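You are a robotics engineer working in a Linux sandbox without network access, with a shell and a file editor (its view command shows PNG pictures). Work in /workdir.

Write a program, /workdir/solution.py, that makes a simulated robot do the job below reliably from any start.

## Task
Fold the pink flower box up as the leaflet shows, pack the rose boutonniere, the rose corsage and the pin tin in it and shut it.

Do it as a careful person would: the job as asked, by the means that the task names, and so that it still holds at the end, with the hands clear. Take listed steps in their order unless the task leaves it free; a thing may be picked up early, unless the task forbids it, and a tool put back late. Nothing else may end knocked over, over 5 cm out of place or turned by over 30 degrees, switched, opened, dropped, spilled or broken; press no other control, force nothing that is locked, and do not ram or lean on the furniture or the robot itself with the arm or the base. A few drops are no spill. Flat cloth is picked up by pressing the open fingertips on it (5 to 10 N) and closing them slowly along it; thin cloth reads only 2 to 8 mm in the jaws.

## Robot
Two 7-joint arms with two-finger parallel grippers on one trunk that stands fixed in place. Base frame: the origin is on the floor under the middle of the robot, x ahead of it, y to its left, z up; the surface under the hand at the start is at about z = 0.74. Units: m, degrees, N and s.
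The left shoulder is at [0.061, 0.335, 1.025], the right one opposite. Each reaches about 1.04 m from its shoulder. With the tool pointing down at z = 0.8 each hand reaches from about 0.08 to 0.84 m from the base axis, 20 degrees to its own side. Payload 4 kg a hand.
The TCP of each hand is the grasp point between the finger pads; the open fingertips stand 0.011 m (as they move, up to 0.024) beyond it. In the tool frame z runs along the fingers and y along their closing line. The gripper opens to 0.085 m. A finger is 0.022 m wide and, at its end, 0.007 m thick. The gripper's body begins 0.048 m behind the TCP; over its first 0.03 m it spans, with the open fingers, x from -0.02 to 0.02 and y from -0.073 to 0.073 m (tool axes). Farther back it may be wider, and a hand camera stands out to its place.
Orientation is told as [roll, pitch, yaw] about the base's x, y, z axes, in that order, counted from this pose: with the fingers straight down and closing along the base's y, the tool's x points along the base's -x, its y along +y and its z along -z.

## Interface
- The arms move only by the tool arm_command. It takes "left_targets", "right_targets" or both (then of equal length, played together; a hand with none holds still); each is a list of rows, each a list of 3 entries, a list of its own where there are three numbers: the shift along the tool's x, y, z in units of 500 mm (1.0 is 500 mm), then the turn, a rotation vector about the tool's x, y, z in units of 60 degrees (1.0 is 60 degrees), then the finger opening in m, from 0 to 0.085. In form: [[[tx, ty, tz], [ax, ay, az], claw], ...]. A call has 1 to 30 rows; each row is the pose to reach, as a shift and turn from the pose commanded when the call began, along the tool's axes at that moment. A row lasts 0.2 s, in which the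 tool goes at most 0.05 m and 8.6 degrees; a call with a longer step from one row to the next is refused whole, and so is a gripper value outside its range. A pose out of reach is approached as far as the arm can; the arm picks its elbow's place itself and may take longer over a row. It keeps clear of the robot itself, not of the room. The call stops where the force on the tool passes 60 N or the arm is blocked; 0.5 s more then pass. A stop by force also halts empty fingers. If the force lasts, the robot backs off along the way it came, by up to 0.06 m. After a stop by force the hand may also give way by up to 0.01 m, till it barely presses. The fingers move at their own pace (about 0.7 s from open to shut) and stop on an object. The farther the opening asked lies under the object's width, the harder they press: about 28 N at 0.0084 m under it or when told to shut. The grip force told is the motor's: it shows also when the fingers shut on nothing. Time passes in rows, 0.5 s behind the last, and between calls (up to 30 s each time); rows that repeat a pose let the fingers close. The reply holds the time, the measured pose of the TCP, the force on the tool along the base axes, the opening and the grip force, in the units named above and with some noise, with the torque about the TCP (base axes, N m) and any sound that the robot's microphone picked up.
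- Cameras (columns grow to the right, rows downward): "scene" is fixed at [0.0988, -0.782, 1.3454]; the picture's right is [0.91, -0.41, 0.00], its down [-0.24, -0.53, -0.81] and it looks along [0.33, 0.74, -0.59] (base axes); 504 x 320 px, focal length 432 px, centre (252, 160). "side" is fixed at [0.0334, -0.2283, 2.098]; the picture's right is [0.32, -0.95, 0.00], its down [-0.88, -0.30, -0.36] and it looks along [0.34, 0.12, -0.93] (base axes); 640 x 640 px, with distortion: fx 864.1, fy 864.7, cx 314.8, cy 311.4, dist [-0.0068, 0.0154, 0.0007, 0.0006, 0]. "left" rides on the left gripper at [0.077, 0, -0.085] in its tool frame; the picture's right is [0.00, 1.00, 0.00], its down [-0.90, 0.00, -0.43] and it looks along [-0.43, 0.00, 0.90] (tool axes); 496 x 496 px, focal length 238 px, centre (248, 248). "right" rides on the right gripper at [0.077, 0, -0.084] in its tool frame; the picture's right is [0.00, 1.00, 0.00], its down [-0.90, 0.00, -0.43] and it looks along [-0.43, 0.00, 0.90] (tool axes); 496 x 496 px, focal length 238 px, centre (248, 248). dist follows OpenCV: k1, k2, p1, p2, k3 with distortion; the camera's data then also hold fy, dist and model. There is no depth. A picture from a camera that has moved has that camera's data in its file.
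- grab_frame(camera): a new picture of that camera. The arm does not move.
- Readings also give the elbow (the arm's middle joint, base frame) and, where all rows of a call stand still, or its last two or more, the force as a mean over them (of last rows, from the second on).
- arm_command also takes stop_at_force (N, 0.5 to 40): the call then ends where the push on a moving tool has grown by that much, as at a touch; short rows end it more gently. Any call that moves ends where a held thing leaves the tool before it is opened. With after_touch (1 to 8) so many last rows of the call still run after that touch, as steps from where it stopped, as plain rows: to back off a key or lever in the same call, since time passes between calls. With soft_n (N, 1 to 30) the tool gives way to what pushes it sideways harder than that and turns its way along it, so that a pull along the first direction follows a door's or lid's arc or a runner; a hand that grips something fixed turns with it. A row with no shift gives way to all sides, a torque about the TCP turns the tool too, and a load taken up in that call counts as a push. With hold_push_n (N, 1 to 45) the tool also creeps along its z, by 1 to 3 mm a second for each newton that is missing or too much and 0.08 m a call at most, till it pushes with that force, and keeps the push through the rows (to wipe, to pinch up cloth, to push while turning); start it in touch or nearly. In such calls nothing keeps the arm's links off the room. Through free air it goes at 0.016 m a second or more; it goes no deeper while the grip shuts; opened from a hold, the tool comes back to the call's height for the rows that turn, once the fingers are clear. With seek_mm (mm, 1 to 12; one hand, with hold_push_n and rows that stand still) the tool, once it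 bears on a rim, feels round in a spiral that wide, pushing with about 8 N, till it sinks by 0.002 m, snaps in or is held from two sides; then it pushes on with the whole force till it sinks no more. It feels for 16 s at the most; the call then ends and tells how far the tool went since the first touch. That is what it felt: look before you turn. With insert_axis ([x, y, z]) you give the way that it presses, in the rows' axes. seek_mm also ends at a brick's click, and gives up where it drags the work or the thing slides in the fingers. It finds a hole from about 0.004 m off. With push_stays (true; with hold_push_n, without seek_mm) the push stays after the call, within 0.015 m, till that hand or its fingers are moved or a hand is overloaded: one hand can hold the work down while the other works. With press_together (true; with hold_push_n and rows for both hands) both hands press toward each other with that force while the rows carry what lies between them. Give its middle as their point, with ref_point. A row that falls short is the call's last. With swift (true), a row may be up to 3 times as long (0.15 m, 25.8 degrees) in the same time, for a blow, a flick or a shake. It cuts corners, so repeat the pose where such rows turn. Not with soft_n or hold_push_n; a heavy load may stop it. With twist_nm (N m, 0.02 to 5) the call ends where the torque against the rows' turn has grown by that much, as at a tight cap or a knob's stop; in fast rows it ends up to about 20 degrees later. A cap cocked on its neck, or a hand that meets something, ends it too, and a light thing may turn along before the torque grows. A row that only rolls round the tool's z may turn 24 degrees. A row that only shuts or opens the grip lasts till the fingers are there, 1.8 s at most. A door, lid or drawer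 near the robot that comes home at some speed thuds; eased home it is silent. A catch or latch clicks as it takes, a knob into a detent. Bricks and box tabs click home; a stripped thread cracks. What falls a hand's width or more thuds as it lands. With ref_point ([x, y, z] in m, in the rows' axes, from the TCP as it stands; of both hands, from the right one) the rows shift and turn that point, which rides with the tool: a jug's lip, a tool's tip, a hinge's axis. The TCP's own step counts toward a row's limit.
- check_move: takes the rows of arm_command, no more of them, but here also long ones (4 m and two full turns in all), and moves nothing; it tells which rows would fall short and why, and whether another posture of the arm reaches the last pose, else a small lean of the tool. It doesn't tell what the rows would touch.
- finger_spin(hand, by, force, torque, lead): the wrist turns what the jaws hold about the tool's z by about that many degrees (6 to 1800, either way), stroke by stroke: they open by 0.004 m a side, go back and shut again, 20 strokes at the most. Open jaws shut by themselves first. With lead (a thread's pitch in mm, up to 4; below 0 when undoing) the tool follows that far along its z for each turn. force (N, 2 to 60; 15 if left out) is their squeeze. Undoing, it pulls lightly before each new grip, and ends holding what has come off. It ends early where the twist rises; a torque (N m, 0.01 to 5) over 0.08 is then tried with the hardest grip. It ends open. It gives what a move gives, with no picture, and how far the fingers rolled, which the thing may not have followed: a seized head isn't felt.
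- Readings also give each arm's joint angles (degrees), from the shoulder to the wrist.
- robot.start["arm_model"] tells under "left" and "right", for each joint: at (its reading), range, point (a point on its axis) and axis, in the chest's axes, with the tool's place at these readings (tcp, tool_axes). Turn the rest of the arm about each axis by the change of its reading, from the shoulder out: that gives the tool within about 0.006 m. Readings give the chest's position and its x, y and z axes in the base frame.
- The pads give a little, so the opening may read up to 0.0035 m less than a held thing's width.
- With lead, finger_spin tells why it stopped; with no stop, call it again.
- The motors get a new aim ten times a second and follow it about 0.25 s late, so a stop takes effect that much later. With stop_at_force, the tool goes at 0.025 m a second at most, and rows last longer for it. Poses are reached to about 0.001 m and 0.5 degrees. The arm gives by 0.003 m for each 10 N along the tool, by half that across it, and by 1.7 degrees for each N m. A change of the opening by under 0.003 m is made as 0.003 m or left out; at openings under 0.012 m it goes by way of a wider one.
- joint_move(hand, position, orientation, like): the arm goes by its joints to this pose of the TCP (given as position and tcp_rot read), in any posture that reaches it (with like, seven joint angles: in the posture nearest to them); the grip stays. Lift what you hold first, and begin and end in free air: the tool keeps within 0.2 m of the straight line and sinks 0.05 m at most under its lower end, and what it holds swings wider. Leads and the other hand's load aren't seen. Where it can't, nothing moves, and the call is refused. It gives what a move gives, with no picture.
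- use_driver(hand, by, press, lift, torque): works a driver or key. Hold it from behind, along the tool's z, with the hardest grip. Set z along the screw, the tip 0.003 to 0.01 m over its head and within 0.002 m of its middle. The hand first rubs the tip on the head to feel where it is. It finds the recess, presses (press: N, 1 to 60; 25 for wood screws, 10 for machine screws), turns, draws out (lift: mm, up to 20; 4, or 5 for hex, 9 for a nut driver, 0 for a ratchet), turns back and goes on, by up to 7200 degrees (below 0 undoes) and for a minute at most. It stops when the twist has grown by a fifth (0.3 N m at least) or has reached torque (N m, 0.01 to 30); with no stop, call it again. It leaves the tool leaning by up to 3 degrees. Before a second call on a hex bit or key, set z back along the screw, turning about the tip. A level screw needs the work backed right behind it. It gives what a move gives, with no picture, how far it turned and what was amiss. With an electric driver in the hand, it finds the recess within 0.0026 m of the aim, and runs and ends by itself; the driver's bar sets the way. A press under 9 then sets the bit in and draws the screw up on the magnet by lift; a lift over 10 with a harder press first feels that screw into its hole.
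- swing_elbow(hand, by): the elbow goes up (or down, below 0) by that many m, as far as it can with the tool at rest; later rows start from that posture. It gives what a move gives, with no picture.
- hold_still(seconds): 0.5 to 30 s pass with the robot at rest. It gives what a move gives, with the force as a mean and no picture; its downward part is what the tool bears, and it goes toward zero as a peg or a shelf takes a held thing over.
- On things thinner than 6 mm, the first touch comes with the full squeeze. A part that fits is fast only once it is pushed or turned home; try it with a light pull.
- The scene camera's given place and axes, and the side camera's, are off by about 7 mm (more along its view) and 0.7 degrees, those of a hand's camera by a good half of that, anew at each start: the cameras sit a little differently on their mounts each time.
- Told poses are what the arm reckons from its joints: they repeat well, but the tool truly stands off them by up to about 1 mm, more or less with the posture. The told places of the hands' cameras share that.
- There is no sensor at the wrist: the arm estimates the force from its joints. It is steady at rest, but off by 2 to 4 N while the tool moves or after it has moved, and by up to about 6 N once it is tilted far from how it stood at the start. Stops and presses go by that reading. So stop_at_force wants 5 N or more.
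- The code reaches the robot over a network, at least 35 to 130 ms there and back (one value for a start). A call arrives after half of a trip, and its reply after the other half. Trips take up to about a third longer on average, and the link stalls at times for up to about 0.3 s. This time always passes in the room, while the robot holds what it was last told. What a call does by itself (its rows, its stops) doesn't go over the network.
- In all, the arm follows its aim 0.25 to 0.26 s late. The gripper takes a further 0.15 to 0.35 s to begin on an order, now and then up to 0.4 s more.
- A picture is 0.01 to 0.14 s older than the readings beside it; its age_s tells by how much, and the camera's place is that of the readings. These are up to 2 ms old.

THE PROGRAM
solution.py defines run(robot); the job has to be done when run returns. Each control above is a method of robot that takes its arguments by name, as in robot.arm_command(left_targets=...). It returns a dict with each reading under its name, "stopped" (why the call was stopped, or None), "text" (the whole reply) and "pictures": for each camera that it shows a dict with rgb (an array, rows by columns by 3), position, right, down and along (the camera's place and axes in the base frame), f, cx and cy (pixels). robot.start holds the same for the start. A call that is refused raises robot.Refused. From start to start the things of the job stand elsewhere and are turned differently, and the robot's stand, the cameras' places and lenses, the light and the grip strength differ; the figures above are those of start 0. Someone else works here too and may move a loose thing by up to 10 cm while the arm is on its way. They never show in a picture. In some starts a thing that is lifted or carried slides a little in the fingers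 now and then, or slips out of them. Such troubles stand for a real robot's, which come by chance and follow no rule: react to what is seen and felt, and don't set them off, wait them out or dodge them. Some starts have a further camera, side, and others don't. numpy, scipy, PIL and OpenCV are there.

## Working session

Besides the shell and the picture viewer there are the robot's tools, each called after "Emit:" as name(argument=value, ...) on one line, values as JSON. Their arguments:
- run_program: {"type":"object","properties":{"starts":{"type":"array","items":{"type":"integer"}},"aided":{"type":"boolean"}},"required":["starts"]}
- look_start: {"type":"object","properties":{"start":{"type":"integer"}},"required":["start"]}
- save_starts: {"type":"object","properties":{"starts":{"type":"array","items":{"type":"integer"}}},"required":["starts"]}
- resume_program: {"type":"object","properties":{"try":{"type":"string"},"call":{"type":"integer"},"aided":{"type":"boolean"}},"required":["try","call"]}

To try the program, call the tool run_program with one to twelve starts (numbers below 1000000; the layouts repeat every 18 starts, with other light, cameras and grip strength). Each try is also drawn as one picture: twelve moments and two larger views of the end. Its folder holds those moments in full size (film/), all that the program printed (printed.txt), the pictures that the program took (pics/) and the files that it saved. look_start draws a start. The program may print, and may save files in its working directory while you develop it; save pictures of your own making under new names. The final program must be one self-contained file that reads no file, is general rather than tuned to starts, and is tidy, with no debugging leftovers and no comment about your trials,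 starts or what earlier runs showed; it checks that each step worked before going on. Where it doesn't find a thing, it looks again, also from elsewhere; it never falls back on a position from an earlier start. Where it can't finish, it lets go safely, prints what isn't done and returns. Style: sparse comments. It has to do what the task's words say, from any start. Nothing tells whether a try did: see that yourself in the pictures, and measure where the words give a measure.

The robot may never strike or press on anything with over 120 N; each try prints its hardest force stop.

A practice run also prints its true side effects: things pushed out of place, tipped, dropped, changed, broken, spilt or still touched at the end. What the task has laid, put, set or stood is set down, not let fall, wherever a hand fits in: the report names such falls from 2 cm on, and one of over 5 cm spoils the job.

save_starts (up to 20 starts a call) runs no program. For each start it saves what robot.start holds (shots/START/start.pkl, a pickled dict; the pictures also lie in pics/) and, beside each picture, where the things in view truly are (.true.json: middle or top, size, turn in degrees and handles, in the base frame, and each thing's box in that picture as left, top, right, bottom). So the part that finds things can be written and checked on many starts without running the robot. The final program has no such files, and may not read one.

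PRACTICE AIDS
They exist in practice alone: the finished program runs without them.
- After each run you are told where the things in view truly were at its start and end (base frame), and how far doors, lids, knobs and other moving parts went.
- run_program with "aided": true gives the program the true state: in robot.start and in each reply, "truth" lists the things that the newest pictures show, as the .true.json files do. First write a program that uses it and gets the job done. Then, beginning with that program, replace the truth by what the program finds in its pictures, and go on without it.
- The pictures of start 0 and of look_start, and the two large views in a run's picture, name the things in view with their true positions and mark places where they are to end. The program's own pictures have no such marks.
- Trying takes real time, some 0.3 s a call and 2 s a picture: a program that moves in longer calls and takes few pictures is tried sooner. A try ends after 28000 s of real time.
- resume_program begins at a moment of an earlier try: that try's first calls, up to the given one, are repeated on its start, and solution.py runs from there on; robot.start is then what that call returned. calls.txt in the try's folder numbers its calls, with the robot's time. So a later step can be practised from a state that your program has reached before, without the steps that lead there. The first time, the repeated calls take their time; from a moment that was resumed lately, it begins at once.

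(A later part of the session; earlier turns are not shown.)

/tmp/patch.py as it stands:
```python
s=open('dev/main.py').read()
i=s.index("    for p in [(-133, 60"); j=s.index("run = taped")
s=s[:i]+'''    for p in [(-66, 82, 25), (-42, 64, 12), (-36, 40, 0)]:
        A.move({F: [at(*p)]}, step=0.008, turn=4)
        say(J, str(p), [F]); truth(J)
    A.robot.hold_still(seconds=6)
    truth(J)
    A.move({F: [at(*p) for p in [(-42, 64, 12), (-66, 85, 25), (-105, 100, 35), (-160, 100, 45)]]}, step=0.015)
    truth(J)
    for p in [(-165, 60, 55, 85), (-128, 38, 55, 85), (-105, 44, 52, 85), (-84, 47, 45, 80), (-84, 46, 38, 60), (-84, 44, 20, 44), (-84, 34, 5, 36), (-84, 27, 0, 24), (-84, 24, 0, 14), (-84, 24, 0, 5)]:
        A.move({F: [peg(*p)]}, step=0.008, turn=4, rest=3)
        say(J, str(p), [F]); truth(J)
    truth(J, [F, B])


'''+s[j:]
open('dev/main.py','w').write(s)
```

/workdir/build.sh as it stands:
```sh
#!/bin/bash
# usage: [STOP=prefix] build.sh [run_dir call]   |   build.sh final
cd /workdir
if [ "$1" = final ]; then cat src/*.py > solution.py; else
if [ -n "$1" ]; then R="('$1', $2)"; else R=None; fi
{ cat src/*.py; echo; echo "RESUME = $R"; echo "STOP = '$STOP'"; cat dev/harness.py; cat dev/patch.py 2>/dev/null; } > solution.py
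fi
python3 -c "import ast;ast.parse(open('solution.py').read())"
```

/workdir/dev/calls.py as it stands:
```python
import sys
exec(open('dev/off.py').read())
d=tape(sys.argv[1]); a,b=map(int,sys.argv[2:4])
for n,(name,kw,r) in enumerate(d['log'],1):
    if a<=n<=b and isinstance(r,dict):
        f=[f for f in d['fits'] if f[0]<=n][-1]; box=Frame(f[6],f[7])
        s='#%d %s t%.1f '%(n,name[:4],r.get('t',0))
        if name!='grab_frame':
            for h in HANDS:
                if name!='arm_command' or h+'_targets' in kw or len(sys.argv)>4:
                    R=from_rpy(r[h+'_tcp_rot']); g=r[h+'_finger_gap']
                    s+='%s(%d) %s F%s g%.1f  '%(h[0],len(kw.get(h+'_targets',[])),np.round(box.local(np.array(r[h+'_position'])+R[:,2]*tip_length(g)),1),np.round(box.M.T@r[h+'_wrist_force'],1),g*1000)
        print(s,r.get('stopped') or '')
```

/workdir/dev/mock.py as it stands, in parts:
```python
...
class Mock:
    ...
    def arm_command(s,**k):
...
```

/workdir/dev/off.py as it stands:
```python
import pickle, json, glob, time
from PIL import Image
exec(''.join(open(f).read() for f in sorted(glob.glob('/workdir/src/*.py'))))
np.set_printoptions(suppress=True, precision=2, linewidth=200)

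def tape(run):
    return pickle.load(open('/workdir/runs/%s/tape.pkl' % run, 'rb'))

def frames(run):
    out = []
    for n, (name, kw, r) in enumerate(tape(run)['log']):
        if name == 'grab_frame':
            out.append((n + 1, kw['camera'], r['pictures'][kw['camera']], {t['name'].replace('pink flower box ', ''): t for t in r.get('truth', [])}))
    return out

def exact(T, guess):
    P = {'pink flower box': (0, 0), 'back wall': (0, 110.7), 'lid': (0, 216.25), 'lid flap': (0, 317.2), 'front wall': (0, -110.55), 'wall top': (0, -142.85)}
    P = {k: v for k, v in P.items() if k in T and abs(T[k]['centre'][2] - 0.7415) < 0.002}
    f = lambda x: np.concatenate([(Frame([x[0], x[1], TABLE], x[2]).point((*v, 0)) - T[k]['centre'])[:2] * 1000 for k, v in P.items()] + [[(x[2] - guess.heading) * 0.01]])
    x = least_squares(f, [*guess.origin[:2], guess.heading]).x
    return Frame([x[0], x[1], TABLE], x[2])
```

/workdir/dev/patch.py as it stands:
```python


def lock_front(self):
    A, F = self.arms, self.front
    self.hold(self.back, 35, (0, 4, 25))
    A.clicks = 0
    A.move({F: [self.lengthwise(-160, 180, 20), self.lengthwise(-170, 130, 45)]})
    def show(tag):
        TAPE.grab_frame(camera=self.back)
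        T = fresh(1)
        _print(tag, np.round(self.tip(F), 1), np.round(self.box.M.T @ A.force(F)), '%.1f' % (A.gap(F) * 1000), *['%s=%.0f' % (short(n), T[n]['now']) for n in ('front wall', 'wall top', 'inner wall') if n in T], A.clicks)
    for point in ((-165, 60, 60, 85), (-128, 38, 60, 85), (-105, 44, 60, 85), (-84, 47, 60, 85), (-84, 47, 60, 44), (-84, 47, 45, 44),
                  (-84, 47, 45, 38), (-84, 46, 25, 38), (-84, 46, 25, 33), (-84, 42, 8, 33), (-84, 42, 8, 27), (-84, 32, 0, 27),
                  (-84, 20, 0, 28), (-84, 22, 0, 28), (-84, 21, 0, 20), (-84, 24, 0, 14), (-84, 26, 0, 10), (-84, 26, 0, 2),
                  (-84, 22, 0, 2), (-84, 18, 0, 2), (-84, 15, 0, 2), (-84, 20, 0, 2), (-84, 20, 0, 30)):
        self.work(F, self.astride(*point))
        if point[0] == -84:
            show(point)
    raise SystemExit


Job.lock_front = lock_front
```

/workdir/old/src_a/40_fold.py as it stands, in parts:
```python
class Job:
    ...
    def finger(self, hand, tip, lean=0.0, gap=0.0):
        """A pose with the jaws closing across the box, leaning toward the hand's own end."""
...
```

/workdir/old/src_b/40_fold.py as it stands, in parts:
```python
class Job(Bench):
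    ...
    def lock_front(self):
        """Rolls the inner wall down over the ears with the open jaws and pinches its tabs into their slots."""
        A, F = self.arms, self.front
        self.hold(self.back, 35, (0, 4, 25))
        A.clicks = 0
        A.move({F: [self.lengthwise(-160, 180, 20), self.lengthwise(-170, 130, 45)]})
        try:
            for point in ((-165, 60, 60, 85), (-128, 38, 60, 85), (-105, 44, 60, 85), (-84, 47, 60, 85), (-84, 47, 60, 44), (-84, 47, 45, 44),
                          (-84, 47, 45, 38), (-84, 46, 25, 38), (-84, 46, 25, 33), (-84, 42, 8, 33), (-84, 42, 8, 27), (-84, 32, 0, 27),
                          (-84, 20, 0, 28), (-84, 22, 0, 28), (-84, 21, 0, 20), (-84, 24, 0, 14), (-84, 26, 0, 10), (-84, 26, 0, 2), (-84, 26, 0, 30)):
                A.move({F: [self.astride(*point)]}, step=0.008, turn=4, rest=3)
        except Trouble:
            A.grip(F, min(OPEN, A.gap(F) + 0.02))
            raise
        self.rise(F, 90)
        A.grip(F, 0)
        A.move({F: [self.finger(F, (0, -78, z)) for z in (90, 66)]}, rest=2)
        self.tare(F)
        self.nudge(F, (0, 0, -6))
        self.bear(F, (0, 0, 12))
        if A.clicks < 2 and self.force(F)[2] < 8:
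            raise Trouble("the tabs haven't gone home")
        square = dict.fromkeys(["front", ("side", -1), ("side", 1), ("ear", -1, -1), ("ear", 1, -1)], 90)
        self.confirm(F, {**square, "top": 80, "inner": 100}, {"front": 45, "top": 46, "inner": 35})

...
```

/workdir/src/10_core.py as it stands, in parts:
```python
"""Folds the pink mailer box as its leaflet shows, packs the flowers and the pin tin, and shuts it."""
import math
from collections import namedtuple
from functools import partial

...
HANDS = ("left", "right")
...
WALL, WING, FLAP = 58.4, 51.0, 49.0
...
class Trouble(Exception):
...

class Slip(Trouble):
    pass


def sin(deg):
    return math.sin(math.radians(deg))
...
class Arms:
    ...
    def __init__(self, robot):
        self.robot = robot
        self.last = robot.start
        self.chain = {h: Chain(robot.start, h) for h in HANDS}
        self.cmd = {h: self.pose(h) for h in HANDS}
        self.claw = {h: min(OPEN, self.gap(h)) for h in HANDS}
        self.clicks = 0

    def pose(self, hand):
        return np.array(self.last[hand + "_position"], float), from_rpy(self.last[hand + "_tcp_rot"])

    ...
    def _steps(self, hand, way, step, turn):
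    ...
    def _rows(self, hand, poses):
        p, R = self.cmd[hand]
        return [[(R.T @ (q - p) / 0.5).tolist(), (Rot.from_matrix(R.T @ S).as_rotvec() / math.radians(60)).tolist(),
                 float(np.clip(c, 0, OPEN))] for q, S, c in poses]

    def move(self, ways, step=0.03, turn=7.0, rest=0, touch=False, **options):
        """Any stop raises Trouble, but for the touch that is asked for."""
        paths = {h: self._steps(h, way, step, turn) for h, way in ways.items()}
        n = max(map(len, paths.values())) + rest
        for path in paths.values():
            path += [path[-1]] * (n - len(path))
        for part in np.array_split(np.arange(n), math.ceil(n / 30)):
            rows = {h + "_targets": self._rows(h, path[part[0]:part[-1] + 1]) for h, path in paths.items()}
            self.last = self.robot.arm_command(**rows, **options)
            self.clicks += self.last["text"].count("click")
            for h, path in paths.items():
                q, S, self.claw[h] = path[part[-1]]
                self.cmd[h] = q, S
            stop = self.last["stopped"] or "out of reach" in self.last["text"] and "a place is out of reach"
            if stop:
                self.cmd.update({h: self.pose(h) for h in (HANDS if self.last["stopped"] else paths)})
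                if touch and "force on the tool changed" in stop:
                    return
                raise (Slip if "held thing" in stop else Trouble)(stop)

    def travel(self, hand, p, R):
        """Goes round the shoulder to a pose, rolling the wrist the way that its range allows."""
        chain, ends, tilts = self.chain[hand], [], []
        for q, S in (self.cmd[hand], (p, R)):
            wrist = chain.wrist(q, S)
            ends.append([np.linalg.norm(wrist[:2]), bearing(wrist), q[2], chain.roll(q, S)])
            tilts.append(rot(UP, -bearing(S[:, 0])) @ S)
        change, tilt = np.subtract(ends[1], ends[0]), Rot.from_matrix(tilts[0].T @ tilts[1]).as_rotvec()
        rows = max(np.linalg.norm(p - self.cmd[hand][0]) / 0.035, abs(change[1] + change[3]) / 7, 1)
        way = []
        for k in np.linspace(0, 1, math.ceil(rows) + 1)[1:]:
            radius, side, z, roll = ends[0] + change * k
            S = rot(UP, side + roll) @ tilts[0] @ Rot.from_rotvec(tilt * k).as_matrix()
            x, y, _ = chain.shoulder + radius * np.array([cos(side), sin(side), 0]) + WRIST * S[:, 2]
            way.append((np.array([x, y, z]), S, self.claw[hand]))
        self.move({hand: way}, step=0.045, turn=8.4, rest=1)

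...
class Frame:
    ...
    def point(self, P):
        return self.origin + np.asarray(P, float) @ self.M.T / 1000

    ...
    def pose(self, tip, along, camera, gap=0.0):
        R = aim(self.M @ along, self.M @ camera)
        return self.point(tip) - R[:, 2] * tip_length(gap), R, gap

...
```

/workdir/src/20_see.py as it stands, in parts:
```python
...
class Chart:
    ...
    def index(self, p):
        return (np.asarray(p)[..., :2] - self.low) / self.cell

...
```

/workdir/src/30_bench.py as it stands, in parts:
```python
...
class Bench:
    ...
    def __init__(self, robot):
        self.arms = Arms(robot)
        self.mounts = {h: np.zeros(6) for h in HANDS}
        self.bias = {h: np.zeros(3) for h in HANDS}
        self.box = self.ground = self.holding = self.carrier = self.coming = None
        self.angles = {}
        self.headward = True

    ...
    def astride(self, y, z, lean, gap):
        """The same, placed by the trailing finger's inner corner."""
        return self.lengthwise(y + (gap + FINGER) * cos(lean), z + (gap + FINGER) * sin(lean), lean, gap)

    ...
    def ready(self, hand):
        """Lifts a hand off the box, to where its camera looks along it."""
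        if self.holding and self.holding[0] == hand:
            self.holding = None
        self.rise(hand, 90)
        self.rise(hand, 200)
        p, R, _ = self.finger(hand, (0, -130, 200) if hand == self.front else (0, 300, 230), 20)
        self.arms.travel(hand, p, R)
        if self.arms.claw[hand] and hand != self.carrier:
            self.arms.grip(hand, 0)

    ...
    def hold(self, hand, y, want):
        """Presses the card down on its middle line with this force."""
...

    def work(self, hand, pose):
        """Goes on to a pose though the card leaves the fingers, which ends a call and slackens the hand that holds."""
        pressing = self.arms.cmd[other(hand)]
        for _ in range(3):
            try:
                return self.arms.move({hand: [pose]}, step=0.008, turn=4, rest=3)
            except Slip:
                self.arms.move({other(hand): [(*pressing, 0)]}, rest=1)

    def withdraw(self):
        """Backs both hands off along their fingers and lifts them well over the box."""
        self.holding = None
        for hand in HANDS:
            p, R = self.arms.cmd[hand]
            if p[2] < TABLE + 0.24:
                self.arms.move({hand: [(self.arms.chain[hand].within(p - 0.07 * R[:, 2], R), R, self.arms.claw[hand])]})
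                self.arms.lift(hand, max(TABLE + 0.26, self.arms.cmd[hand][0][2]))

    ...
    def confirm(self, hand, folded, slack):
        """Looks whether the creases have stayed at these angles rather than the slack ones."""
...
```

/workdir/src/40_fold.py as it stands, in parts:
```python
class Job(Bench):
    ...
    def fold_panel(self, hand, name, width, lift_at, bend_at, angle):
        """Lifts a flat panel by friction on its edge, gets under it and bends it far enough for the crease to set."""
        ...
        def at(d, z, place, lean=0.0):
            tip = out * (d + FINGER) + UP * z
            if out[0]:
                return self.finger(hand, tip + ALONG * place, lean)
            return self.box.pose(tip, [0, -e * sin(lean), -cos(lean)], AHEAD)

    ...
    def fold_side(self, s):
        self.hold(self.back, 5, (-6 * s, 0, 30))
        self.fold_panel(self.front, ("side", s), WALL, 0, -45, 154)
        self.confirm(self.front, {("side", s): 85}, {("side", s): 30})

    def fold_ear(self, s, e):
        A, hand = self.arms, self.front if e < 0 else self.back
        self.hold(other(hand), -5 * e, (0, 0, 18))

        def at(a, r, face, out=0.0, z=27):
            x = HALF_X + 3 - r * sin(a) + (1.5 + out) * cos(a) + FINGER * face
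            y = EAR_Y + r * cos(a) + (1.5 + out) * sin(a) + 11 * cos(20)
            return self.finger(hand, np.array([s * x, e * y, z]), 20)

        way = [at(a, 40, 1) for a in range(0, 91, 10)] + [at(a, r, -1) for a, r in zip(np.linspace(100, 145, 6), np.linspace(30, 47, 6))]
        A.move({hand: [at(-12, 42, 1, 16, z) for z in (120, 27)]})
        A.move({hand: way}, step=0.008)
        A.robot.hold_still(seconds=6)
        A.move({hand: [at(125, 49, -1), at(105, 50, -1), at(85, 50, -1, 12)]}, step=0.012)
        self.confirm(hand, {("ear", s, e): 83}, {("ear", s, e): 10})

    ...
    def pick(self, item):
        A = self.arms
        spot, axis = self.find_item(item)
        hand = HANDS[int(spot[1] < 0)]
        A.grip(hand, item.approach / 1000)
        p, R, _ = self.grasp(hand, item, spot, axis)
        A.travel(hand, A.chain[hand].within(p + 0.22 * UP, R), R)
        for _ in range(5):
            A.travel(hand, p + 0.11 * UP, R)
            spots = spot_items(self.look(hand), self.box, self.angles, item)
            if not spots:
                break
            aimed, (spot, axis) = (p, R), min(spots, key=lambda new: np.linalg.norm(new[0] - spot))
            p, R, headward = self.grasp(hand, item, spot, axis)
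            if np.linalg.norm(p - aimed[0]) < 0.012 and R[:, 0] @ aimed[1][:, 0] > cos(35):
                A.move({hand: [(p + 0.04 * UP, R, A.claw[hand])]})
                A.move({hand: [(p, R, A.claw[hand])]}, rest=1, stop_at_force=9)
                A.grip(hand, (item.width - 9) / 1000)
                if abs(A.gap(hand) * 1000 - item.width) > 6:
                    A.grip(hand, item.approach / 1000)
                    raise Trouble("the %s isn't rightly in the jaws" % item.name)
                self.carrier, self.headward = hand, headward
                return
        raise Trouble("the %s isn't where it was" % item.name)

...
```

Emit:
resume_program(try="035_start0", call=191, aided=true)

```text
start 0: the program ran to its end; ended at 391 s after 46 calls; force stops 0; side effects: wedding box is still touched; wedding box front is still touched; wedding box inner is still touched; picture: runs/036_start0/film.png
truly, at the start (base frame, m): pink flower box middle [0.463, -0.114, 0.741], turned -14.0 degrees; rose boutonniere middle [0.449, -0.391, 0.753], turned 7.0 degrees; pink flower box inside top [0.464, -0.113, 0.743], turned -14.0 degrees; rose corsage middle [0.588, 0.284, 0.755], turned 21.0 degrees; pin tin middle [0.357, -0.377, 0.75], turned -62.0 degrees; pink flower box left lid wing middle [0.414, 0.124, 0.741], turned to 0.0 degrees (shut 90.0, open 0.0); pink flower box lid middle [0.515, 0.096, 0.741], turned to 0.0 degrees (shut 90.0, open 0.0); pink flower box left back ear middle [0.377, 0.018, 0.741], turned to 0.0 degrees (shut 90.0, open 0.0); pink flower box back wall middle [0.49, -0.007, 0.741], turned to -0.0 degrees (shut 90.0, open 0.0); pink flower box lid flap middle [0.539, 0.194, 0.741], turned to 0.0 degrees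 (shut 90.0, open 0.0); pink flower box right lid wing middle [0.617, 0.074, 0.741], turned to 0.0 degrees (shut 90.0, open 0.0); pink flower box inner wall middle [0.421, -0.284, 0.741], turned to -0.0 degrees (shut 90.0, open 0.0); pink flower box wall top middle [0.429, -0.253, 0.741], turned to -0.0 degrees (shut 90.0, open 0.0); pink flower box right back ear middle [0.601, -0.037, 0.741], turned to 0.0 degrees (shut 90.0, open 0.0); pink flower box front wall middle [0.437, -0.222, 0.741], turned to -0.0 degrees (shut 90.0, open 0.0); pink flower box left side middle [0.351, -0.086, 0.741], turned to -0.0 degrees (shut 90.0, open 0.0)
truly, at the end (base frame, m): pink flower box middle [0.446, -0.063, 0.741], turned -1.0 degrees; rose boutonniere middle [0.449, -0.391, 0.753], turned 7.0 degrees; pink flower box inside top [0.446, -0.062, 0.743], turned -1.0 degrees; rose corsage middle [0.588, 0.284, 0.755], turned 21.0 degrees; pin tin middle [0.357, -0.377, 0.75], turned -62.0 degrees; pink flower box inner wall middle [0.445, -0.126, 0.78], turned to 108.9 degrees (shut 90.0, open 0.0); pink flower box front wall middle [0.445, -0.145, 0.771], turned to 90.3 degrees (shut 90.0, open 0.0); pink flower box wall top middle [0.445, -0.142, 0.802], turned to 41.0 degrees (shut 90.0, open 0.0); pink flower box right front ear middle [0.503, -0.143, 0.772], turned to 89.9 degrees (shut 90.0, open 0.0); pink flower box left front ear middle [0.388, -0.141, 0.771], turned to 89.9 degrees (shut 90.0, open 0.0); pink flower box left back ear middle [0.39, 0.02, 0.771], turned to 82.4 degrees (shut 90.0, open 0.0); pink flower box right back ear middle [0.506, 0.018, 0.772], turned to 82.6 degrees (shut 90.0, open 0.0); pink flower box back wall middle [0.448, 0.047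, 0.742], turned to 0.2 degrees (shut 90.0, open 0.0); pink flower box left side middle [0.36, -0.062, 0.771], turned to 89.8 degrees (shut 90.0, open 0.0); pink flower box right side middle [0.534, -0.065, 0.771], turned to 87.6 degrees (shut 90.0, open 0.0); pink flower box lid middle [0.45, 0.153, 0.742], turned to -0.2 degrees (shut 90.0, open 0.0)
truly, parts that move: pink flower box left lid wing turns from 90 (shut) to 0 (open) degrees: 0 at the start, 0 to 0 on the way, 0 at the end; pink flower box lid turns from 90 (shut) to 0 (open) degrees: 0 at the start, -0.3 to 0 on the way, -0.2 at the end; pink flower box left back ear turns from 90 (shut) to 0 (open) degrees: 0 at the start, -27.9 to 141.8 on the way, 82.4 at the end; pink flower box back wall turns from 90 (shut) to 0 (open) degrees: -0 at the start, -0 to 1.2 on the way, 0.2 at the end; pink flower box lid flap turns from 90 (shut) to 0 (open) degrees: 0 at the start, 0 to 0 on the way, 0 at the end; pink flower box right lid wing turns from 90 (shut) to 0 (open) degrees: 0 at the start, 0 to 0 on the way, 0 at the end; pink flower box inner wall turns from 90 (shut) to 0 (open) degrees: -0 at the start, -0 to 134.6 on the way, 108.9 at the end; pink flower box wall top turns from 90 (shut) to 0 (open) degrees: -0 at the start, -0 to 70.9 on the way, 41 at the end
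(-84, 47, 60, 85) [ -0.  -63.9  83.5] [ 2. -3. -3.] 85.3 fw=87 wt=39 iw=9 0
(-84, 47, 60, 44) [  0.1 -78.1  66. ] [-0. -9.  2.] 70.8 fw=64 wt=53 iw=17 0
(-84, 47, 45, 44) [  0.2 -72.4  59.8] [ 2. -6. -1.] 67.6 fw=66 wt=64 iw=21 0
(-84, 47, 45, 38) [  0.2 -74.1  57.8] [ 0. -6. -2.] 66.7 fw=63 wt=66 iw=22 0
(-84, 46, 25, 38) [ -0.4 -68.6  52.1] [ 1. -4. -1.] 58.9 fw=70 wt=23 iw=82 0
(-84, 46, 25, 33) [ -0.1 -69.   51.2] [ 1. -0. -1.] 58.9 fw=70 wt=23 iw=82 0
(-84, 42, 8, 33) [  0.4 -62.5  46.2] [0. 6. 0.] 57.7 fw=82 wt=20 iw=88 0
(-84, 42, 8, 27) [  0.7 -64.7  45.6] [ 0.  7. -0.] 56.8 fw=81 wt=16 iw=94 0
(-84, 32, 0, 27) [  1.1 -69.8  39. ] [-3. -1. 13.] 54.8 fw=79 wt=19 iw=104 0
(-84, 20, 0, 28) [  1.9 -67.2  22.1] [1. 4. 2.] 45.5 fw=86 wt=11 iw=124 0
(-84, 22, 0, 28) [  1.6 -67.3  21.3] [ 2.  5. -2.] 44.7 fw=86 wt=11 iw=125 0
(-84, 21, 0, 20) [  1.2 -69.1  20.3] [ 1.  9. -5.] 44.1 fw=87 wt=10 iw=126 0
(-84, 24, 0, 14) [  0.4 -71.3  21.9] [ 1. 10. -9.] 43.5 fw=87 wt=9 iw=127 0
(-84, 26, 0, 10) [ -0.1 -72.   23.2] [  2.  12. -11.] 43.5 fw=87 wt=8 iw=127 0
(-84, 26, 0, 2) [ -0.  -74.8  23.1] [  1.  15. -10.] 43.2 fw=87 wt=7 iw=128 0
(-84, 22, 0, 2) [ -0.1 -75.8  20. ] [ 2. 13. -7.] 42.9 fw=87 wt=5 iw=131 0
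(-84, 18, 0, 2) [ -0.2 -76.4  17.4] [ 1. 10.  0.] 39.7 fw=88 wt=5 iw=135 0
(-84, 15, 0, 2) [  0.8 -82.3  15.5] [ 4. -2. -0.] 9.3 fw=90 wt=59 iw=121 0
(-84, 20, 0, 2) [ -0.2 -81.4  17.6] [ 3.  1. -7.] 9.3 fw=90 wt=59 iw=120 0
(-84, 20, 0, 30) [  0.3 -69.2  21.4] [ 1. -6. -2.] 31.6 fw=90 wt=41 iw=109 0
```

```bash
cd /workdir && python3 - <<'E'
s=open('dev/patch.py').read()
a=s.index('    for point in'); b=s.index('        self.work(F')
s=s[:a]+'''    for point in ((-170, 50, 60, 40), (-150, 42, 60, 40), (-84, 45, 60, 40), (-84, 40, 48, 40), (-84, 36, 37, 40), (-84, 32, 28, 40), (-84, 27, 17, 40),
                  (-84, 25, 10, 33), (-84, 21, 0, 27), (-84, 21, 0, 20), (-84, 24, 0, 14), (-84, 26, 0, 10), (-84, 26, 0, 2),
                  (-84, 21, 0, 2), (-84, 17, 0, 2), (-84, 20, 0, 30)):
'''+s[b:]
open('dev/patch.py','w').write(s)
E
./build.sh 035_start0 191
```

```text
(no output)
```

Emit:
resume_program(try="035_start0", call=191, aided=true)

```text
start 0: the program ran to its end; ended at 439 s after 72 calls; force stops 0; side effects: none; picture: runs/037_start0/film.png
truly, at the start (base frame, m): pink flower box middle [0.463, -0.114, 0.741], turned -14.0 degrees; rose boutonniere middle [0.449, -0.391, 0.753], turned 7.0 degrees; pink flower box inside top [0.464, -0.113, 0.743], turned -14.0 degrees; rose corsage middle [0.588, 0.284, 0.755], turned 21.0 degrees; pin tin middle [0.357, -0.377, 0.75], turned -62.0 degrees; pink flower box left lid wing middle [0.414, 0.124, 0.741], turned to 0.0 degrees (shut 90.0, open 0.0); pink flower box lid middle [0.515, 0.096, 0.741], turned to 0.0 degrees (shut 90.0, open 0.0); pink flower box left back ear middle [0.377, 0.018, 0.741], turned to 0.0 degrees (shut 90.0, open 0.0); pink flower box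 back wall middle [0.49, -0.007, 0.741], turned to -0.0 degrees (shut 90.0, open 0.0); pink flower box lid flap middle [0.539, 0.194, 0.741], turned to 0.0 degrees (shut 90.0, open 0.0); pink flower box right lid wing middle [0.617, 0.074, 0.741], turned to 0.0 degrees (shut 90.0, open 0.0); pink flower box inner wall middle [0.421, -0.284, 0.741], turned to -0.0 degrees (shut 90.0, open 0.0); pink flower box wall top middle [0.429, -0.253, 0.741], turned to -0.0 degrees (shut 90.0, open 0.0); pink flower box right back ear middle [0.601, -0.037, 0.741], turned to 0.0 degrees (shut 90.0, open 0.0); pink flower box front wall middle [0.437, -0.222, 0.741], turned to -0.0 degrees (shut 90.0, open 0.0); pink flower box left side middle [0.351, -0.086, 0.741], turned to -0.0 degrees (shut 90.0, open 0.0)
truly, at the end (base frame, m): pink flower box middle [0.515, -0.202, 0.742], turned 0.0 degrees; rose boutonniere middle [0.449, -0.391, 0.753], turned 7.0 degrees; pink flower box inside top [0.515, -0.2, 0.743], turned 0.0 degrees; rose corsage middle [0.588, 0.284, 0.755], turned 21.0 degrees; pin tin middle [0.357, -0.377, 0.75], turned -62.0 degrees; pink flower box inner wall middle [0.514, -0.294, 0.804], turned to 67.9 degrees (shut 90.0, open 0.0); pink flower box wall top middle [0.514, -0.32, 0.79], turned to 38.9 degrees (shut 90.0, open 0.0); pink flower box left front ear middle [0.455, -0.282, 0.772], turned to 84.6 degrees (shut 90.0, open 0.0); pink flower box left side middle [0.427, -0.201, 0.771], turned to 86.7 degrees (shut 90.0, open 0.0); pink flower box right front ear middle [0.574, -0.284, 0.773], turned to 83.0 degrees (shut 90.0, open 0.0); pink flower box front wall middle [0.514, -0.302, 0.764], turned to 50.6 degrees (shut 90.0, open 0.0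); pink flower box right side middle [0.604, -0.202, 0.771], turned to 84.8 degrees (shut 90.0, open 0.0); pink flower box left back ear middle [0.456, -0.119, 0.772], turned to 82.0 degrees (shut 90.0, open 0.0); pink flower box right back ear middle [0.576, -0.12, 0.773], turned to 82.0 degrees (shut 90.0, open 0.0); pink flower box lid flap middle [0.517, 0.116, 0.742], turned to -0.5 degrees (shut 90.0, open 0.0); pink flower box back wall middle [0.516, -0.091, 0.742], turned to -0.0 degrees (shut 90.0, open 0.0)
truly, parts that move: pink flower box left lid wing turns from 90 (shut) to 0 (open) degrees: 0 at the start, 0 to 0 on the way, 0 at the end; pink flower box lid turns from 90 (shut) to 0 (open) degrees: 0 at the start, -1.3 to 0.5 on the way, -1.3 at the end; pink flower box left back ear turns from 90 (shut) to 0 (open) degrees: 0 at the start, 0 to 82.6 on the way, 82 at the end; pink flower box back wall turns from 90 (shut) to 0 (open) degrees: -0 at the start, -2.8 to 0.2 on the way, -0 at the end; pink flower box lid flap turns from 90 (shut) to 0 (open) degrees: 0 at the start, -0.5 to 0 on the way, -0.5 at the end; pink flower box right lid wing turns from 90 (shut) to 0 (open) degrees: 0 at the start, 0 to 0 on the way, -0 at the end; pink flower box inner wall turns from 90 (shut) to 0 (open) degrees: -0 at the start, -0 to 113.7 on the way, 67.9 at the end; pink flower box wall top turns from 90 (shut) to 0 (open) degrees: -0 at the start, -0 to 67.1 on the way, 38.9 at the end
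(-84, 45, 60, 40) [  0.6 -75.1  62.9] [ 2. -6. -0.] 40.3 fw=87 wt=42 iw=10 0
(-84, 40, 48, 40) [  0.2 -70.5  56.1] [ 1. -2.  2.] 40.9 fw=89 wt=54 iw=16 0
(-84, 36, 37, 40) [  0.4 -69.6  51.2] [-1. -4.  7.] 41.2 fw=91 wt=53 iw=35 0
(-84, 32, 28, 40) [  0.3 -66.1  45.6] [ 1. -2.  8.] 42.3 fw=91 wt=47 iw=67 0
(-84, 27, 17, 40) [  0.4 -64.3  39.4] [-0. -3. 14.] 44.4 fw=91 wt=46 iw=85 0
(-84, 25, 10, 33) [  0.5 -67.6  35.4] [-0. -3. 16.] 39.1 fw=89 wt=49 iw=99 0
(-84, 21, 0, 27) [  0.6 -70.7  29.3] [-2. -3. 19.] 33.6 fw=89 wt=60 iw=108 0
(-84, 21, 0, 20) [  0.2 -74.8  21.9] [ 2. -1.  3.] 19.1 fw=89 wt=64 iw=101 0
#212 Trouble in locking the front wall: stopped in row 1 (right hand): the held thing left the tool; the commanded pose is now the meas
#233 Trouble in locking the front wall: the box isn't to be seen
#249 Trouble in locking the front wall: the box isn't to be seen
#263 Trouble in locking the front wall: stopped in row 8 (right hand): the held thing left the tool; the commanded pose is now the meas
#263 Not done: locking the front wall, creasing the back wall, folding a lid wing, folding the lid flap, standing the box on its floor,
```

```bash
cd /workdir && python3 - <<'E'
def sub(f,a,b):
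    s=open(f).read(); assert s.count(a)==1,(f,a,s.count(a)); open(f,'w').write(s.replace(a,b))
s=open('src/10_core.py').read()
a=s.index('    def move(self'); b=s.index('    def travel(')
s=s[:a]+'''    def move(self, ways, step=0.03, turn=7.0, rest=0, touch=False, **options):
        """Any stop raises Trouble, but for the touch that is asked for and for card that springs from the fingers."""
        paths = {h: self._steps(h, way, step, turn) for h, way in ways.items()}
        n = max(map(len, paths.values())) + rest
        for path in paths.values():
            path += [path[-1]] * (n - len(path))
        done = 0
        while done < n:
            end = done + (n - done) // math.ceil((n - done) / 30)
            self.last = self.robot.arm_command(**{h + "_targets": self._rows(h, path[done:end]) for h, path in paths.items()}, **options)
            self.clicks += self.last["text"].count("click")
            for h, path in paths.items():
                q, S, self.claw[h] = path[end - 1]
                self.cmd[h] = q, S
            stop = self.last["stopped"] or "out of reach" in self.last["text"] and "a place is out of reach"
            if stop:
                aims = dict(self.cmd)
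                self.cmd.update({h: self.pose(h) for h in (HANDS if self.last["stopped"] else paths)})
                if touch and "force on the tool changed" in stop:
                    return
                if self.carrier or "held thing" not in stop:
                    raise Trouble(stop)
                # A stop slackens both hands, so the one that presses the card down has to be aimed anew.
                paths = {h: paths.get(h) or [(*aims[h], self.claw[h])] * n for h in HANDS}
                end = min(done + int(re.search(r"row (\\d+)", stop)[1]), n - 1)
            done = end

'''+s[b:]
s=s.replace('import math\n','import math\nimport re\n').replace('''class Slip(Trouble):
    pass


''','').replace('''        self.clicks = 0

''','''        self.clicks = 0
        self.carrier = None

''')
open('src/10_core.py','w').write(s)
s=open('src/30_bench.py').read()
a=s.index('    def work('); b=s.index('    def withdraw(')
s=s[:a]+s[b:]
s=s.replace('self.holding = self.carrier = self.coming','self.holding = self.coming').replace('hand != self.carrier','hand != self.arms.carrier')
open('src/30_bench.py','w').write(s)
s=open('src/40_fold.py').read()
s=s.replace('self.work(F, self.astride(*point))','A.move({F: [self.astride(*point)]}, step=0.008, turn=4, rest=3)').replace('self.carrier','self.arms.carrier')
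open('src/40_fold.py','w').write(s)
s=open('dev/patch.py').read()
a=s.index('    for point in'); b=s.index('    raise SystemExit')
s=s[:a]+'''    for point in ((-170, 50, 60, 40), (-150, 42, 60, 40), (-84, 45, 60, 40), (-84, 40, 48, 40), (-84, 36, 37, 40), (-84, 32, 28, 40), (-84, 27, 17, 40),
                  (-84, 25, 10, 33), (-84, 21, 0, 27), (-84, 21, 0, 20), (-84, 21, 0, 14), (-84, 21, 0, 2),
                  (-84, 16, 0, 2), (-84, 11, 0, 2), (-84, 15, 0, 30)):
        A.move({F: [self.astride(*point)]}, step=0.008, turn=4, rest=3)
        if point[0] == -84:
            show(point)
'''+s[b:]
s=s.replace("('front wall', 'wall top', 'inner wall')","('front wall', 'wall top', 'inner wall', 'left side', 'right side', 'left front ear', 'right front ear')")
open('dev/patch.py','w').write(s)
E
grep -n "carrier" src/*.py | wc -l; ./build.sh 035_start0 191
```

```text
13
```

Emit:
resume_program(try="035_start0", call=191, aided=true)

```text
start 0: the program ran to its end; ended at 379 s after 30 calls; force stops 0; side effects: wedding box is still touched; wedding box front is still touched; wedding box inner is still touched; picture: runs/038_start0/film.png
truly, at the start (base frame, m): pink flower box middle [0.463, -0.114, 0.741], turned -14.0 degrees; rose boutonniere middle [0.449, -0.391, 0.753], turned 7.0 degrees; pink flower box inside top [0.464, -0.113, 0.743], turned -14.0 degrees; rose corsage middle [0.588, 0.284, 0.755], turned 21.0 degrees; pin tin middle [0.357, -0.377, 0.75], turned -62.0 degrees; pink flower box left lid wing middle [0.414, 0.124, 0.741], turned to 0.0 degrees (shut 90.0, open 0.0); pink flower box lid middle [0.515, 0.096, 0.741], turned to 0.0 degrees (shut 90.0, open 0.0); pink flower box left back ear middle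 [0.377, 0.018, 0.741], turned to 0.0 degrees (shut 90.0, open 0.0); pink flower box back wall middle [0.49, -0.007, 0.741], turned to -0.0 degrees (shut 90.0, open 0.0); pink flower box lid flap middle [0.539, 0.194, 0.741], turned to 0.0 degrees (shut 90.0, open 0.0); pink flower box right lid wing middle [0.617, 0.074, 0.741], turned to 0.0 degrees (shut 90.0, open 0.0); pink flower box inner wall middle [0.421, -0.284, 0.741], turned to -0.0 degrees (shut 90.0, open 0.0); pink flower box wall top middle [0.429, -0.253, 0.741], turned to -0.0 degrees (shut 90.0, open 0.0); pink flower box right back ear middle [0.601, -0.037, 0.741], turned to 0.0 degrees (shut 90.0, open 0.0); pink flower box front wall middle [0.437, -0.222, 0.741], turned to -0.0 degrees (shut 90.0, open 0.0); pink flower box left side middle [0.351, -0.086, 0.741], turned to -0.0 degrees (shut 90.0, open 0.0)
truly, at the end (base frame, m): pink flower box middle [0.448, -0.063, 0.741], turned -1.0 degrees; rose boutonniere middle [0.449, -0.391, 0.753], turned 7.0 degrees; pink flower box inside top [0.448, -0.061, 0.743], turned -1.0 degrees; rose corsage middle [0.588, 0.284, 0.755], turned 21.0 degrees; pin tin middle [0.357, -0.377, 0.75], turned -62.0 degrees; pink flower box inner wall middle [0.447, -0.127, 0.777], turned to 97.3 degrees (shut 90.0, open 0.0); pink flower box front wall middle [0.447, -0.145, 0.771], turned to 89.5 degrees (shut 90.0, open 0.0); pink flower box wall top middle [0.447, -0.142, 0.801], turned to 57.4 degrees (shut 90.0, open 0.0); pink flower box left front ear middle [0.389, -0.141, 0.771], turned to 89.6 degrees (shut 90.0, open 0.0); pink flower box right front ear middle [0.506, -0.142, 0.772], turned to 89.8 degrees (shut 90.0, open 0.0); pink flower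 box right back ear middle [0.507, 0.018, 0.772], turned to 82.7 degrees (shut 90.0, open 0.0); pink flower box left back ear middle [0.39, 0.02, 0.771], turned to 82.6 degrees (shut 90.0, open 0.0); pink flower box back wall middle [0.449, 0.048, 0.741], turned to 0.2 degrees (shut 90.0, open 0.0); pink flower box right side middle [0.536, -0.064, 0.771], turned to 87.4 degrees (shut 90.0, open 0.0); pink flower box left side middle [0.361, -0.062, 0.771], turned to 88.1 degrees (shut 90.0, open 0.0); pink flower box lid middle [0.45, 0.153, 0.742], turned to -0.2 degrees (shut 90.0, open 0.0)
truly, parts that move: pink flower box left lid wing turns from 90 (shut) to 0 (open) degrees: 0 at the start, 0 to 0 on the way, 0 at the end; pink flower box lid turns from 90 (shut) to 0 (open) degrees: 0 at the start, -0.2 to 0 on the way, -0.2 at the end; pink flower box left back ear turns from 90 (shut) to 0 (open) degrees: 0 at the start, 0 to 82.6 on the way, 82.6 at the end; pink flower box back wall turns from 90 (shut) to 0 (open) degrees: -0 at the start, -0 to 0.2 on the way, 0.2 at the end; pink flower box lid flap turns from 90 (shut) to 0 (open) degrees: 0 at the start, 0 to 0 on the way, 0 at the end; pink flower box right lid wing turns from 90 (shut) to 0 (open) degrees: 0 at the start, 0 to 0 on the way, 0 at the end; pink flower box inner wall turns from 90 (shut) to 0 (open) degrees: -0 at the start, -0 to 113.8 on the way, 97.3 at the end; pink flower box wall top turns from 90 (shut) to 0 (open) degrees: -0 at the start, -0 to 66.8 on the way, 57.4 at the end
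(-84, 45, 60, 40) [  0.5 -75.   62.8] [ 2. -3.  0.] 40.3 fw=87 wt=42 iw=10 ls=82 rs=81 lfe=89 rfe=89 0
(-84, 40, 48, 40) [  0.1 -70.8  56.1] [ 1. -1.  4.] 40.9 fw=89 wt=54 iw=16 ls=82 rs=82 lfe=95 rfe=95 0
(-84, 36, 37, 40) [  0.4 -69.7  51.7] [-0. -5.  8.] 41.2 fw=91 wt=53 iw=34 ls=83 rs=83 lfe=98 rfe=98 0
(-84, 32, 28, 40) [  0.2 -65.4  45.2] [ 0. -2.  9.] 42.9 fw=91 wt=46 iw=69 ls=84 rs=84 lfe=94 rfe=94 0
(-84, 27, 17, 40) [  0.4 -64.   39.1] [ 0. -3. 14.] 44.7 fw=91 wt=45 iw=85 ls=84 rs=84 lfe=93 rfe=93 0
(-84, 25, 10, 33) [  0.5 -67.5  34.9] [-0. -5. 16.] 39.7 fw=89 wt=50 iw=99 ls=86 rs=86 lfe=89 rfe=89 0
(-84, 21, 0, 27) [  0.7 -70.7  28.8] [-3. -3. 17.] 32.8 fw=89 wt=61 iw=108 ls=87 rs=87 lfe=90 rfe=90 0
(-84, 21, 0, 20) [ -0.3 -74.3  21.8] [-0. -2.  2.] 20.9 fw=89 wt=64 iw=100 ls=88 rs=88 lfe=90 rfe=90 0
(-84, 21, 0, 14) [ -0.3 -77.   20.9] [ 2. -2.  1.] 15.1 fw=90 wt=65 iw=107 ls=88 rs=88 lfe=90 rfe=90 0
(-84, 21, 0, 2) [ -0.3 -79.9  20.7] [1. 4. 0.] 9.3 fw=90 wt=66 iw=114 ls=88 rs=88 lfe=90 rfe=90 0
(-84, 16, 0, 2) [ -0.2 -79.9  20.7] [-1.  3.  9.] 9.3 fw=90 wt=66 iw=114 ls=88 rs=88 lfe=90 rfe=90 0
(-84, 11, 0, 2) [ -0.2 -80.   20.6] [-3.  1. 21.] 9.3 fw=90 wt=67 iw=113 ls=88 rs=88 lfe=90 rfe=90 0
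(-84, 15, 0, 30) [ -0.2 -69.5  14.7] [ 0. -3.  0.] 30.7 fw=90 wt=57 iw=97 ls=88 rs=87 lfe=90 rfe=90 0
```

```bash
cd /workdir && grep -n "t=" runs/035_start0/log.txt | head -4; cat >> dev/patch.py <<'E'


def fold_side(self, s):
    self.hold(self.back, 5, (-6 * s, 0, 30))
    self.fold_panel(self.front, ("side", s), WALL, 0, -45, 166 if s < 0 else 176)
    self.confirm(self.front, {("side", s): 90}, {("side", s): 30})


Job.fold_side = fold_side
E
./build.sh 035_start0 39
```

```text
1:#0 t=0 finding the blank
4:#22 t=47 laying the blank within reach
9:#39 t=72 folding a side up
14:#72 t=128 folding a side up
```

Emit:
resume_program(try="035_start0", call=39, aided=true)

```text
start 0: the program ran to its end; ended at 288 s after 124 calls; force stops 0; side effects: none; picture: runs/039_start0/film.png
truly, at the start (base frame, m): pink flower box middle [0.463, -0.114, 0.741], turned -14.0 degrees; rose boutonniere middle [0.449, -0.391, 0.753], turned 7.0 degrees; pink flower box inside top [0.464, -0.113, 0.743], turned -14.0 degrees; rose corsage middle [0.588, 0.284, 0.755], turned 21.0 degrees; pin tin middle [0.357, -0.377, 0.75], turned -62.0 degrees; pink flower box left lid wing middle [0.414, 0.124, 0.741], turned to 0.0 degrees (shut 90.0, open 0.0); pink flower box lid middle [0.515, 0.096, 0.741], turned to 0.0 degrees (shut 90.0, open 0.0); pink flower box left back ear middle [0.377, 0.018, 0.741], turned to 0.0 degrees (shut 90.0, open 0.0); pink flower box back wall middle [0.49, -0.007, 0.741], turned to -0.0 degrees (shut 90.0, open 0.0); pink flower box lid flap middle [0.539, 0.194, 0.741], turned to 0.0 degrees (shut 90.0, open 0.0); pink flower box right lid wing middle [0.617, 0.074, 0.741], turned to 0.0 degrees (shut 90.0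, open 0.0); pink flower box inner wall middle [0.421, -0.284, 0.741], turned to -0.0 degrees (shut 90.0, open 0.0); pink flower box wall top middle [0.429, -0.253, 0.741], turned to -0.0 degrees (shut 90.0, open 0.0); pink flower box right back ear middle [0.601, -0.037, 0.741], turned to 0.0 degrees (shut 90.0, open 0.0); pink flower box front wall middle [0.437, -0.222, 0.741], turned to -0.0 degrees (shut 90.0, open 0.0); pink flower box left side middle [0.351, -0.086, 0.741], turned to -0.0 degrees (shut 90.0, open 0.0)
truly, at the end (base frame, m): pink flower box middle [0.435, -0.06, 0.742], turned -7.0 degrees; rose boutonniere middle [0.449, -0.391, 0.753], turned 7.0 degrees; pink flower box inside top [0.436, -0.058, 0.743], turned -7.0 degrees; rose corsage middle [0.588, 0.284, 0.755], turned 21.0 degrees; pin tin middle [0.357, -0.377, 0.75], turned -62.0 degrees; pink flower box right side middle [0.519, -0.07, 0.771], turned to 94.4 degrees (shut 90.0, open 0.0); pink flower box left side middle [0.351, -0.049, 0.771], turned to 92.6 degrees (shut 90.0, open 0.0); pink flower box right back ear middle [0.551, 0.026, 0.772], turned to -42.1 degrees (shut 90.0, open 0.0); pink flower box left back ear middle [0.345, 0.054, 0.771], turned to -40.2 degrees (shut 90.0, open 0.0); pink flower box back wall middle [0.449, 0.05, 0.742], turned to -0.0 degrees (shut 90.0, open 0.0); pink flower box right front ear middle [0.508, -0.177, 0.771], turned to -5.8 degrees (shut 90.0, open 0.0); pink flower box left front ear middle [0.319, -0.146, 0.771], turned to -40.1 degrees (shut 90.0, open 0.0); pink flower box inner wall middle [0.413, -0.233, 0.742], turned to -0.0 degrees (shut 90.0, open 0.0); pink flower box wall top middle [0.417, -0.202, 0.742], turned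 to 0.7 degrees (shut 90.0, open 0.0); pink flower box front wall middle [0.421, -0.169, 0.742], turned to 0.0 degrees (shut 90.0, open 0.0); pink flower box lid middle [0.463, 0.155, 0.741], turned to 0.0 degrees (shut 90.0, open 0.0)
truly, parts that move: pink flower box left lid wing turns from 90 (shut) to 0 (open) degrees: 0 at the start, 0 to 0.1 on the way, 0.1 at the end; pink flower box lid turns from 90 (shut) to 0 (open) degrees: 0 at the start, -0.1 to 0 on the way, 0 at the end; pink flower box left back ear turns from 90 (shut) to 0 (open) degrees: 0 at the start, -73.3 to 0.1 on the way, -40.2 at the end; pink flower box back wall turns from 90 (shut) to 0 (open) degrees: -0 at the start, -0.2 to 0.1 on the way, -0 at the end; pink flower box lid flap turns from 90 (shut) to 0 (open) degrees: 0 at the start, 0 to 0 on the way, 0 at the end; pink flower box right lid wing turns from 90 (shut) to 0 (open) degrees: 0 at the start, 0 to 0.1 on the way, 0.1 at the end; pink flower box inner wall turns from 90 (shut) to 0 (open) degrees: -0 at the start, -0 to -0 on the way, -0 at the end; pink flower box wall top turns from 90 (shut) to 0 (open) degrees: -0 at the start, -0 to 1.2 on the way, 0.7 at the end
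#120 Trouble in folding an ear in: the card hasn't stayed as it was folded
#133 Trouble in folding an ear in: the box isn't seen where it should be
#146 Trouble in folding an ear in: the box isn't seen where it should be
#159 Trouble in folding an ear in: the box isn't seen where it should be
#163 Not done: folding an ear in, raising the front wall, locking the front wall, creasing the back wall, folding a lid wing, folding t
```

```bash
cd /workdir && grep " out " runs/039_start0/log.txt | cut -c1-120 | awk 'NR%2==0'
```

```text
  #72 out 863/3671 | T lbe=-40 lfe=-40 ls=94 | off [0.8 0.6] 0.6 t0
  #96 out 892/3633 | T lbe=-40 lfe=-40 ls=94 rbe=-42 rfe=-42 rs=94 | off [ 0.8 -0.4] 0.6 t0
  #109 out 0/231 | T lbe=-40 lfe=-40 ls=93 rbe=-42 rfe=-6 rs=94 | off [-13.2   0.4] -6.4 t0
  #120 out 210/210 | T lbe=-40 lfe=-40 ls=93 rbe=-42 rfe=-6 rs=94 | off [-13.2   0.4] -6.4 t0
```

```bash
cd /workdir && python3 dev/calls.py 039_start0 40 96 | grep -B1 hold | cut -c1-130; python3 dev/calls.py 035_start0 40 96 | grep hold | cut -c1-130; grep -c . runs/039_start0/calls.txt; python3 dev/calls.py 039_start0 97 104 | cut -c1-130
```

```text
#64 arm_ t114.2 r(12) [-60.3 -45.3  23.1] F[-11.7  -2.1  27.9] g0.0   
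#65 hold t121.8 l(0) [0.5 4.  5.9] F[ 4.5 -0.3 28.1] g0.0  r(0) [-57.4 -45.2  17.3] F[-5.8 -2.5 14.1] g0.0   
--
#88 arm_ t157.6 r(12) [ 60.6 -44.7  23.8] F[ 6.  -2.2 29.8] g0.0   
#89 hold t165.2 l(0) [0.6 4.2 5.8] F[-4.6 -0.  29.3] g0.0  r(0) [ 57.1 -45.1  16.9] F[ 4.9  0.1 17.8] g0.0   
#65 hold t121.0 l(0) [-0.3  4.8  5.6] F[ 5.6 -0.2 29.1] g0.0  r(0) [-60.8 -45.2  24.3] F[-7.1 -0.5 11.3] g0.0   
#88 hold t163.3 l(0) [-0.4  4.8  5.6] F[-4.7 -0.9 30.5] g0.0  r(0) [ 60.8 -44.9  27. ] F[ 6.3 -0.6  8.8] g0.0   
163
#97 arm_ t174.7 l(4) [0.8 4.2 6.1] F[ 2.6 -4.6 16.9] g0.0   
#98 arm_ t175.8 l(3) [0.8 4.2 5.9] F[-0.6  1.8 21.2] g0.0   
#99 arm_ t177.0 l(3) [0.9 4.3 5.9] F[ 1.3 -0.9 17.2] g0.0   
#100 arm_ t179.4 r(9) [ 129.2 -129.    40.9] F[ 0.5 -7.3 25.9] g0.0   
#101 arm_ t183.7 r(19) [ 57.6 -52.6  28.1] F[ 2.3 -2.5  3. ] g0.0   
#102 hold t190.3 l(0) [-0.6  8.   5.8] F[-2.5  5.1 20.2] g0.0  r(0) [ 57.  -51.6  27.2] F[ 3.2 -2.7  0.6] g0.0   
#103 arm_ t192.2 r(7) [  39.7 -102.6   30.9] F[8.4 4.9 7. ] g0.0   
#104 arm_ t193.4 r(3) [  33.9 -106.3   89.8] F[ 1.4 -0.1 -1.5] g0.0   
```

```bash
cd /workdir && python3 - <<'E'
def sub(f,a,b):
    s=open(f).read(); assert s.count(a)==1,(f,a,s.count(a)); open(f,'w').write(s.replace(a,b))
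sub('src/40_fold.py','''    def fold_side(self, s):
''','''    def fold_side(self, s):
        """Folds a side so far that it stands quite upright afterward; its ears bend outward meanwhile."""
''')
sub('src/40_fold.py','''WALL, 0, -45, 154)
        self.confirm(self.front, {("side", s): 85}, {("side", s): 30})''','''WALL, 0, -45, 167)
        self.confirm(self.front, {("side", s): 92, ("ear", s, -1): -40, ("ear", s, 1): -40}, {("side", s): 30})''')
sub('src/40_fold.py','''        A.move({hand: [at(-12, 42, 1, 16, z) for z in (120, 27)]})
''','''        A.move({hand: [self.finger(hand, np.array([s * 143, e * 96, z]), 20) for z in (120, 27)]})
''')
sub('src/40_fold.py','''        def at(a, r, face, out=0.0, z=27):''','''        def at(a, r, face, out=0.0):''')
sub('src/40_fold.py','''np.array([s * x, e * y, z]), 20)

''','''np.array([s * x, e * y, 27]), 20)

''')
sub('src/40_fold.py','''{("ear", s, e): 83}, {("ear", s, e): 10})''','''{("ear", s, e): 83}, {("ear", s, e): -30})''')
s=open('dev/patch.py').read()
s=s[:s.index('def fold_side')]
s=s.replace('''(-84, 21, 0, 14), (-84, 21, 0, 2),
                  (-84, 16, 0, 2), (-84, 11, 0, 2), (-84, 15, 0, 30))''','''(-84, 24, 0, 14), (-84, 26, 0, 10), (-84, 26, 0, 2),
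                  (-84, 20, 0, 2), (-84, 20, 0, 30))''')
open('dev/patch.py','w').write(s)
E
./build.sh 035_start0 39
```

```text
(no output)
```

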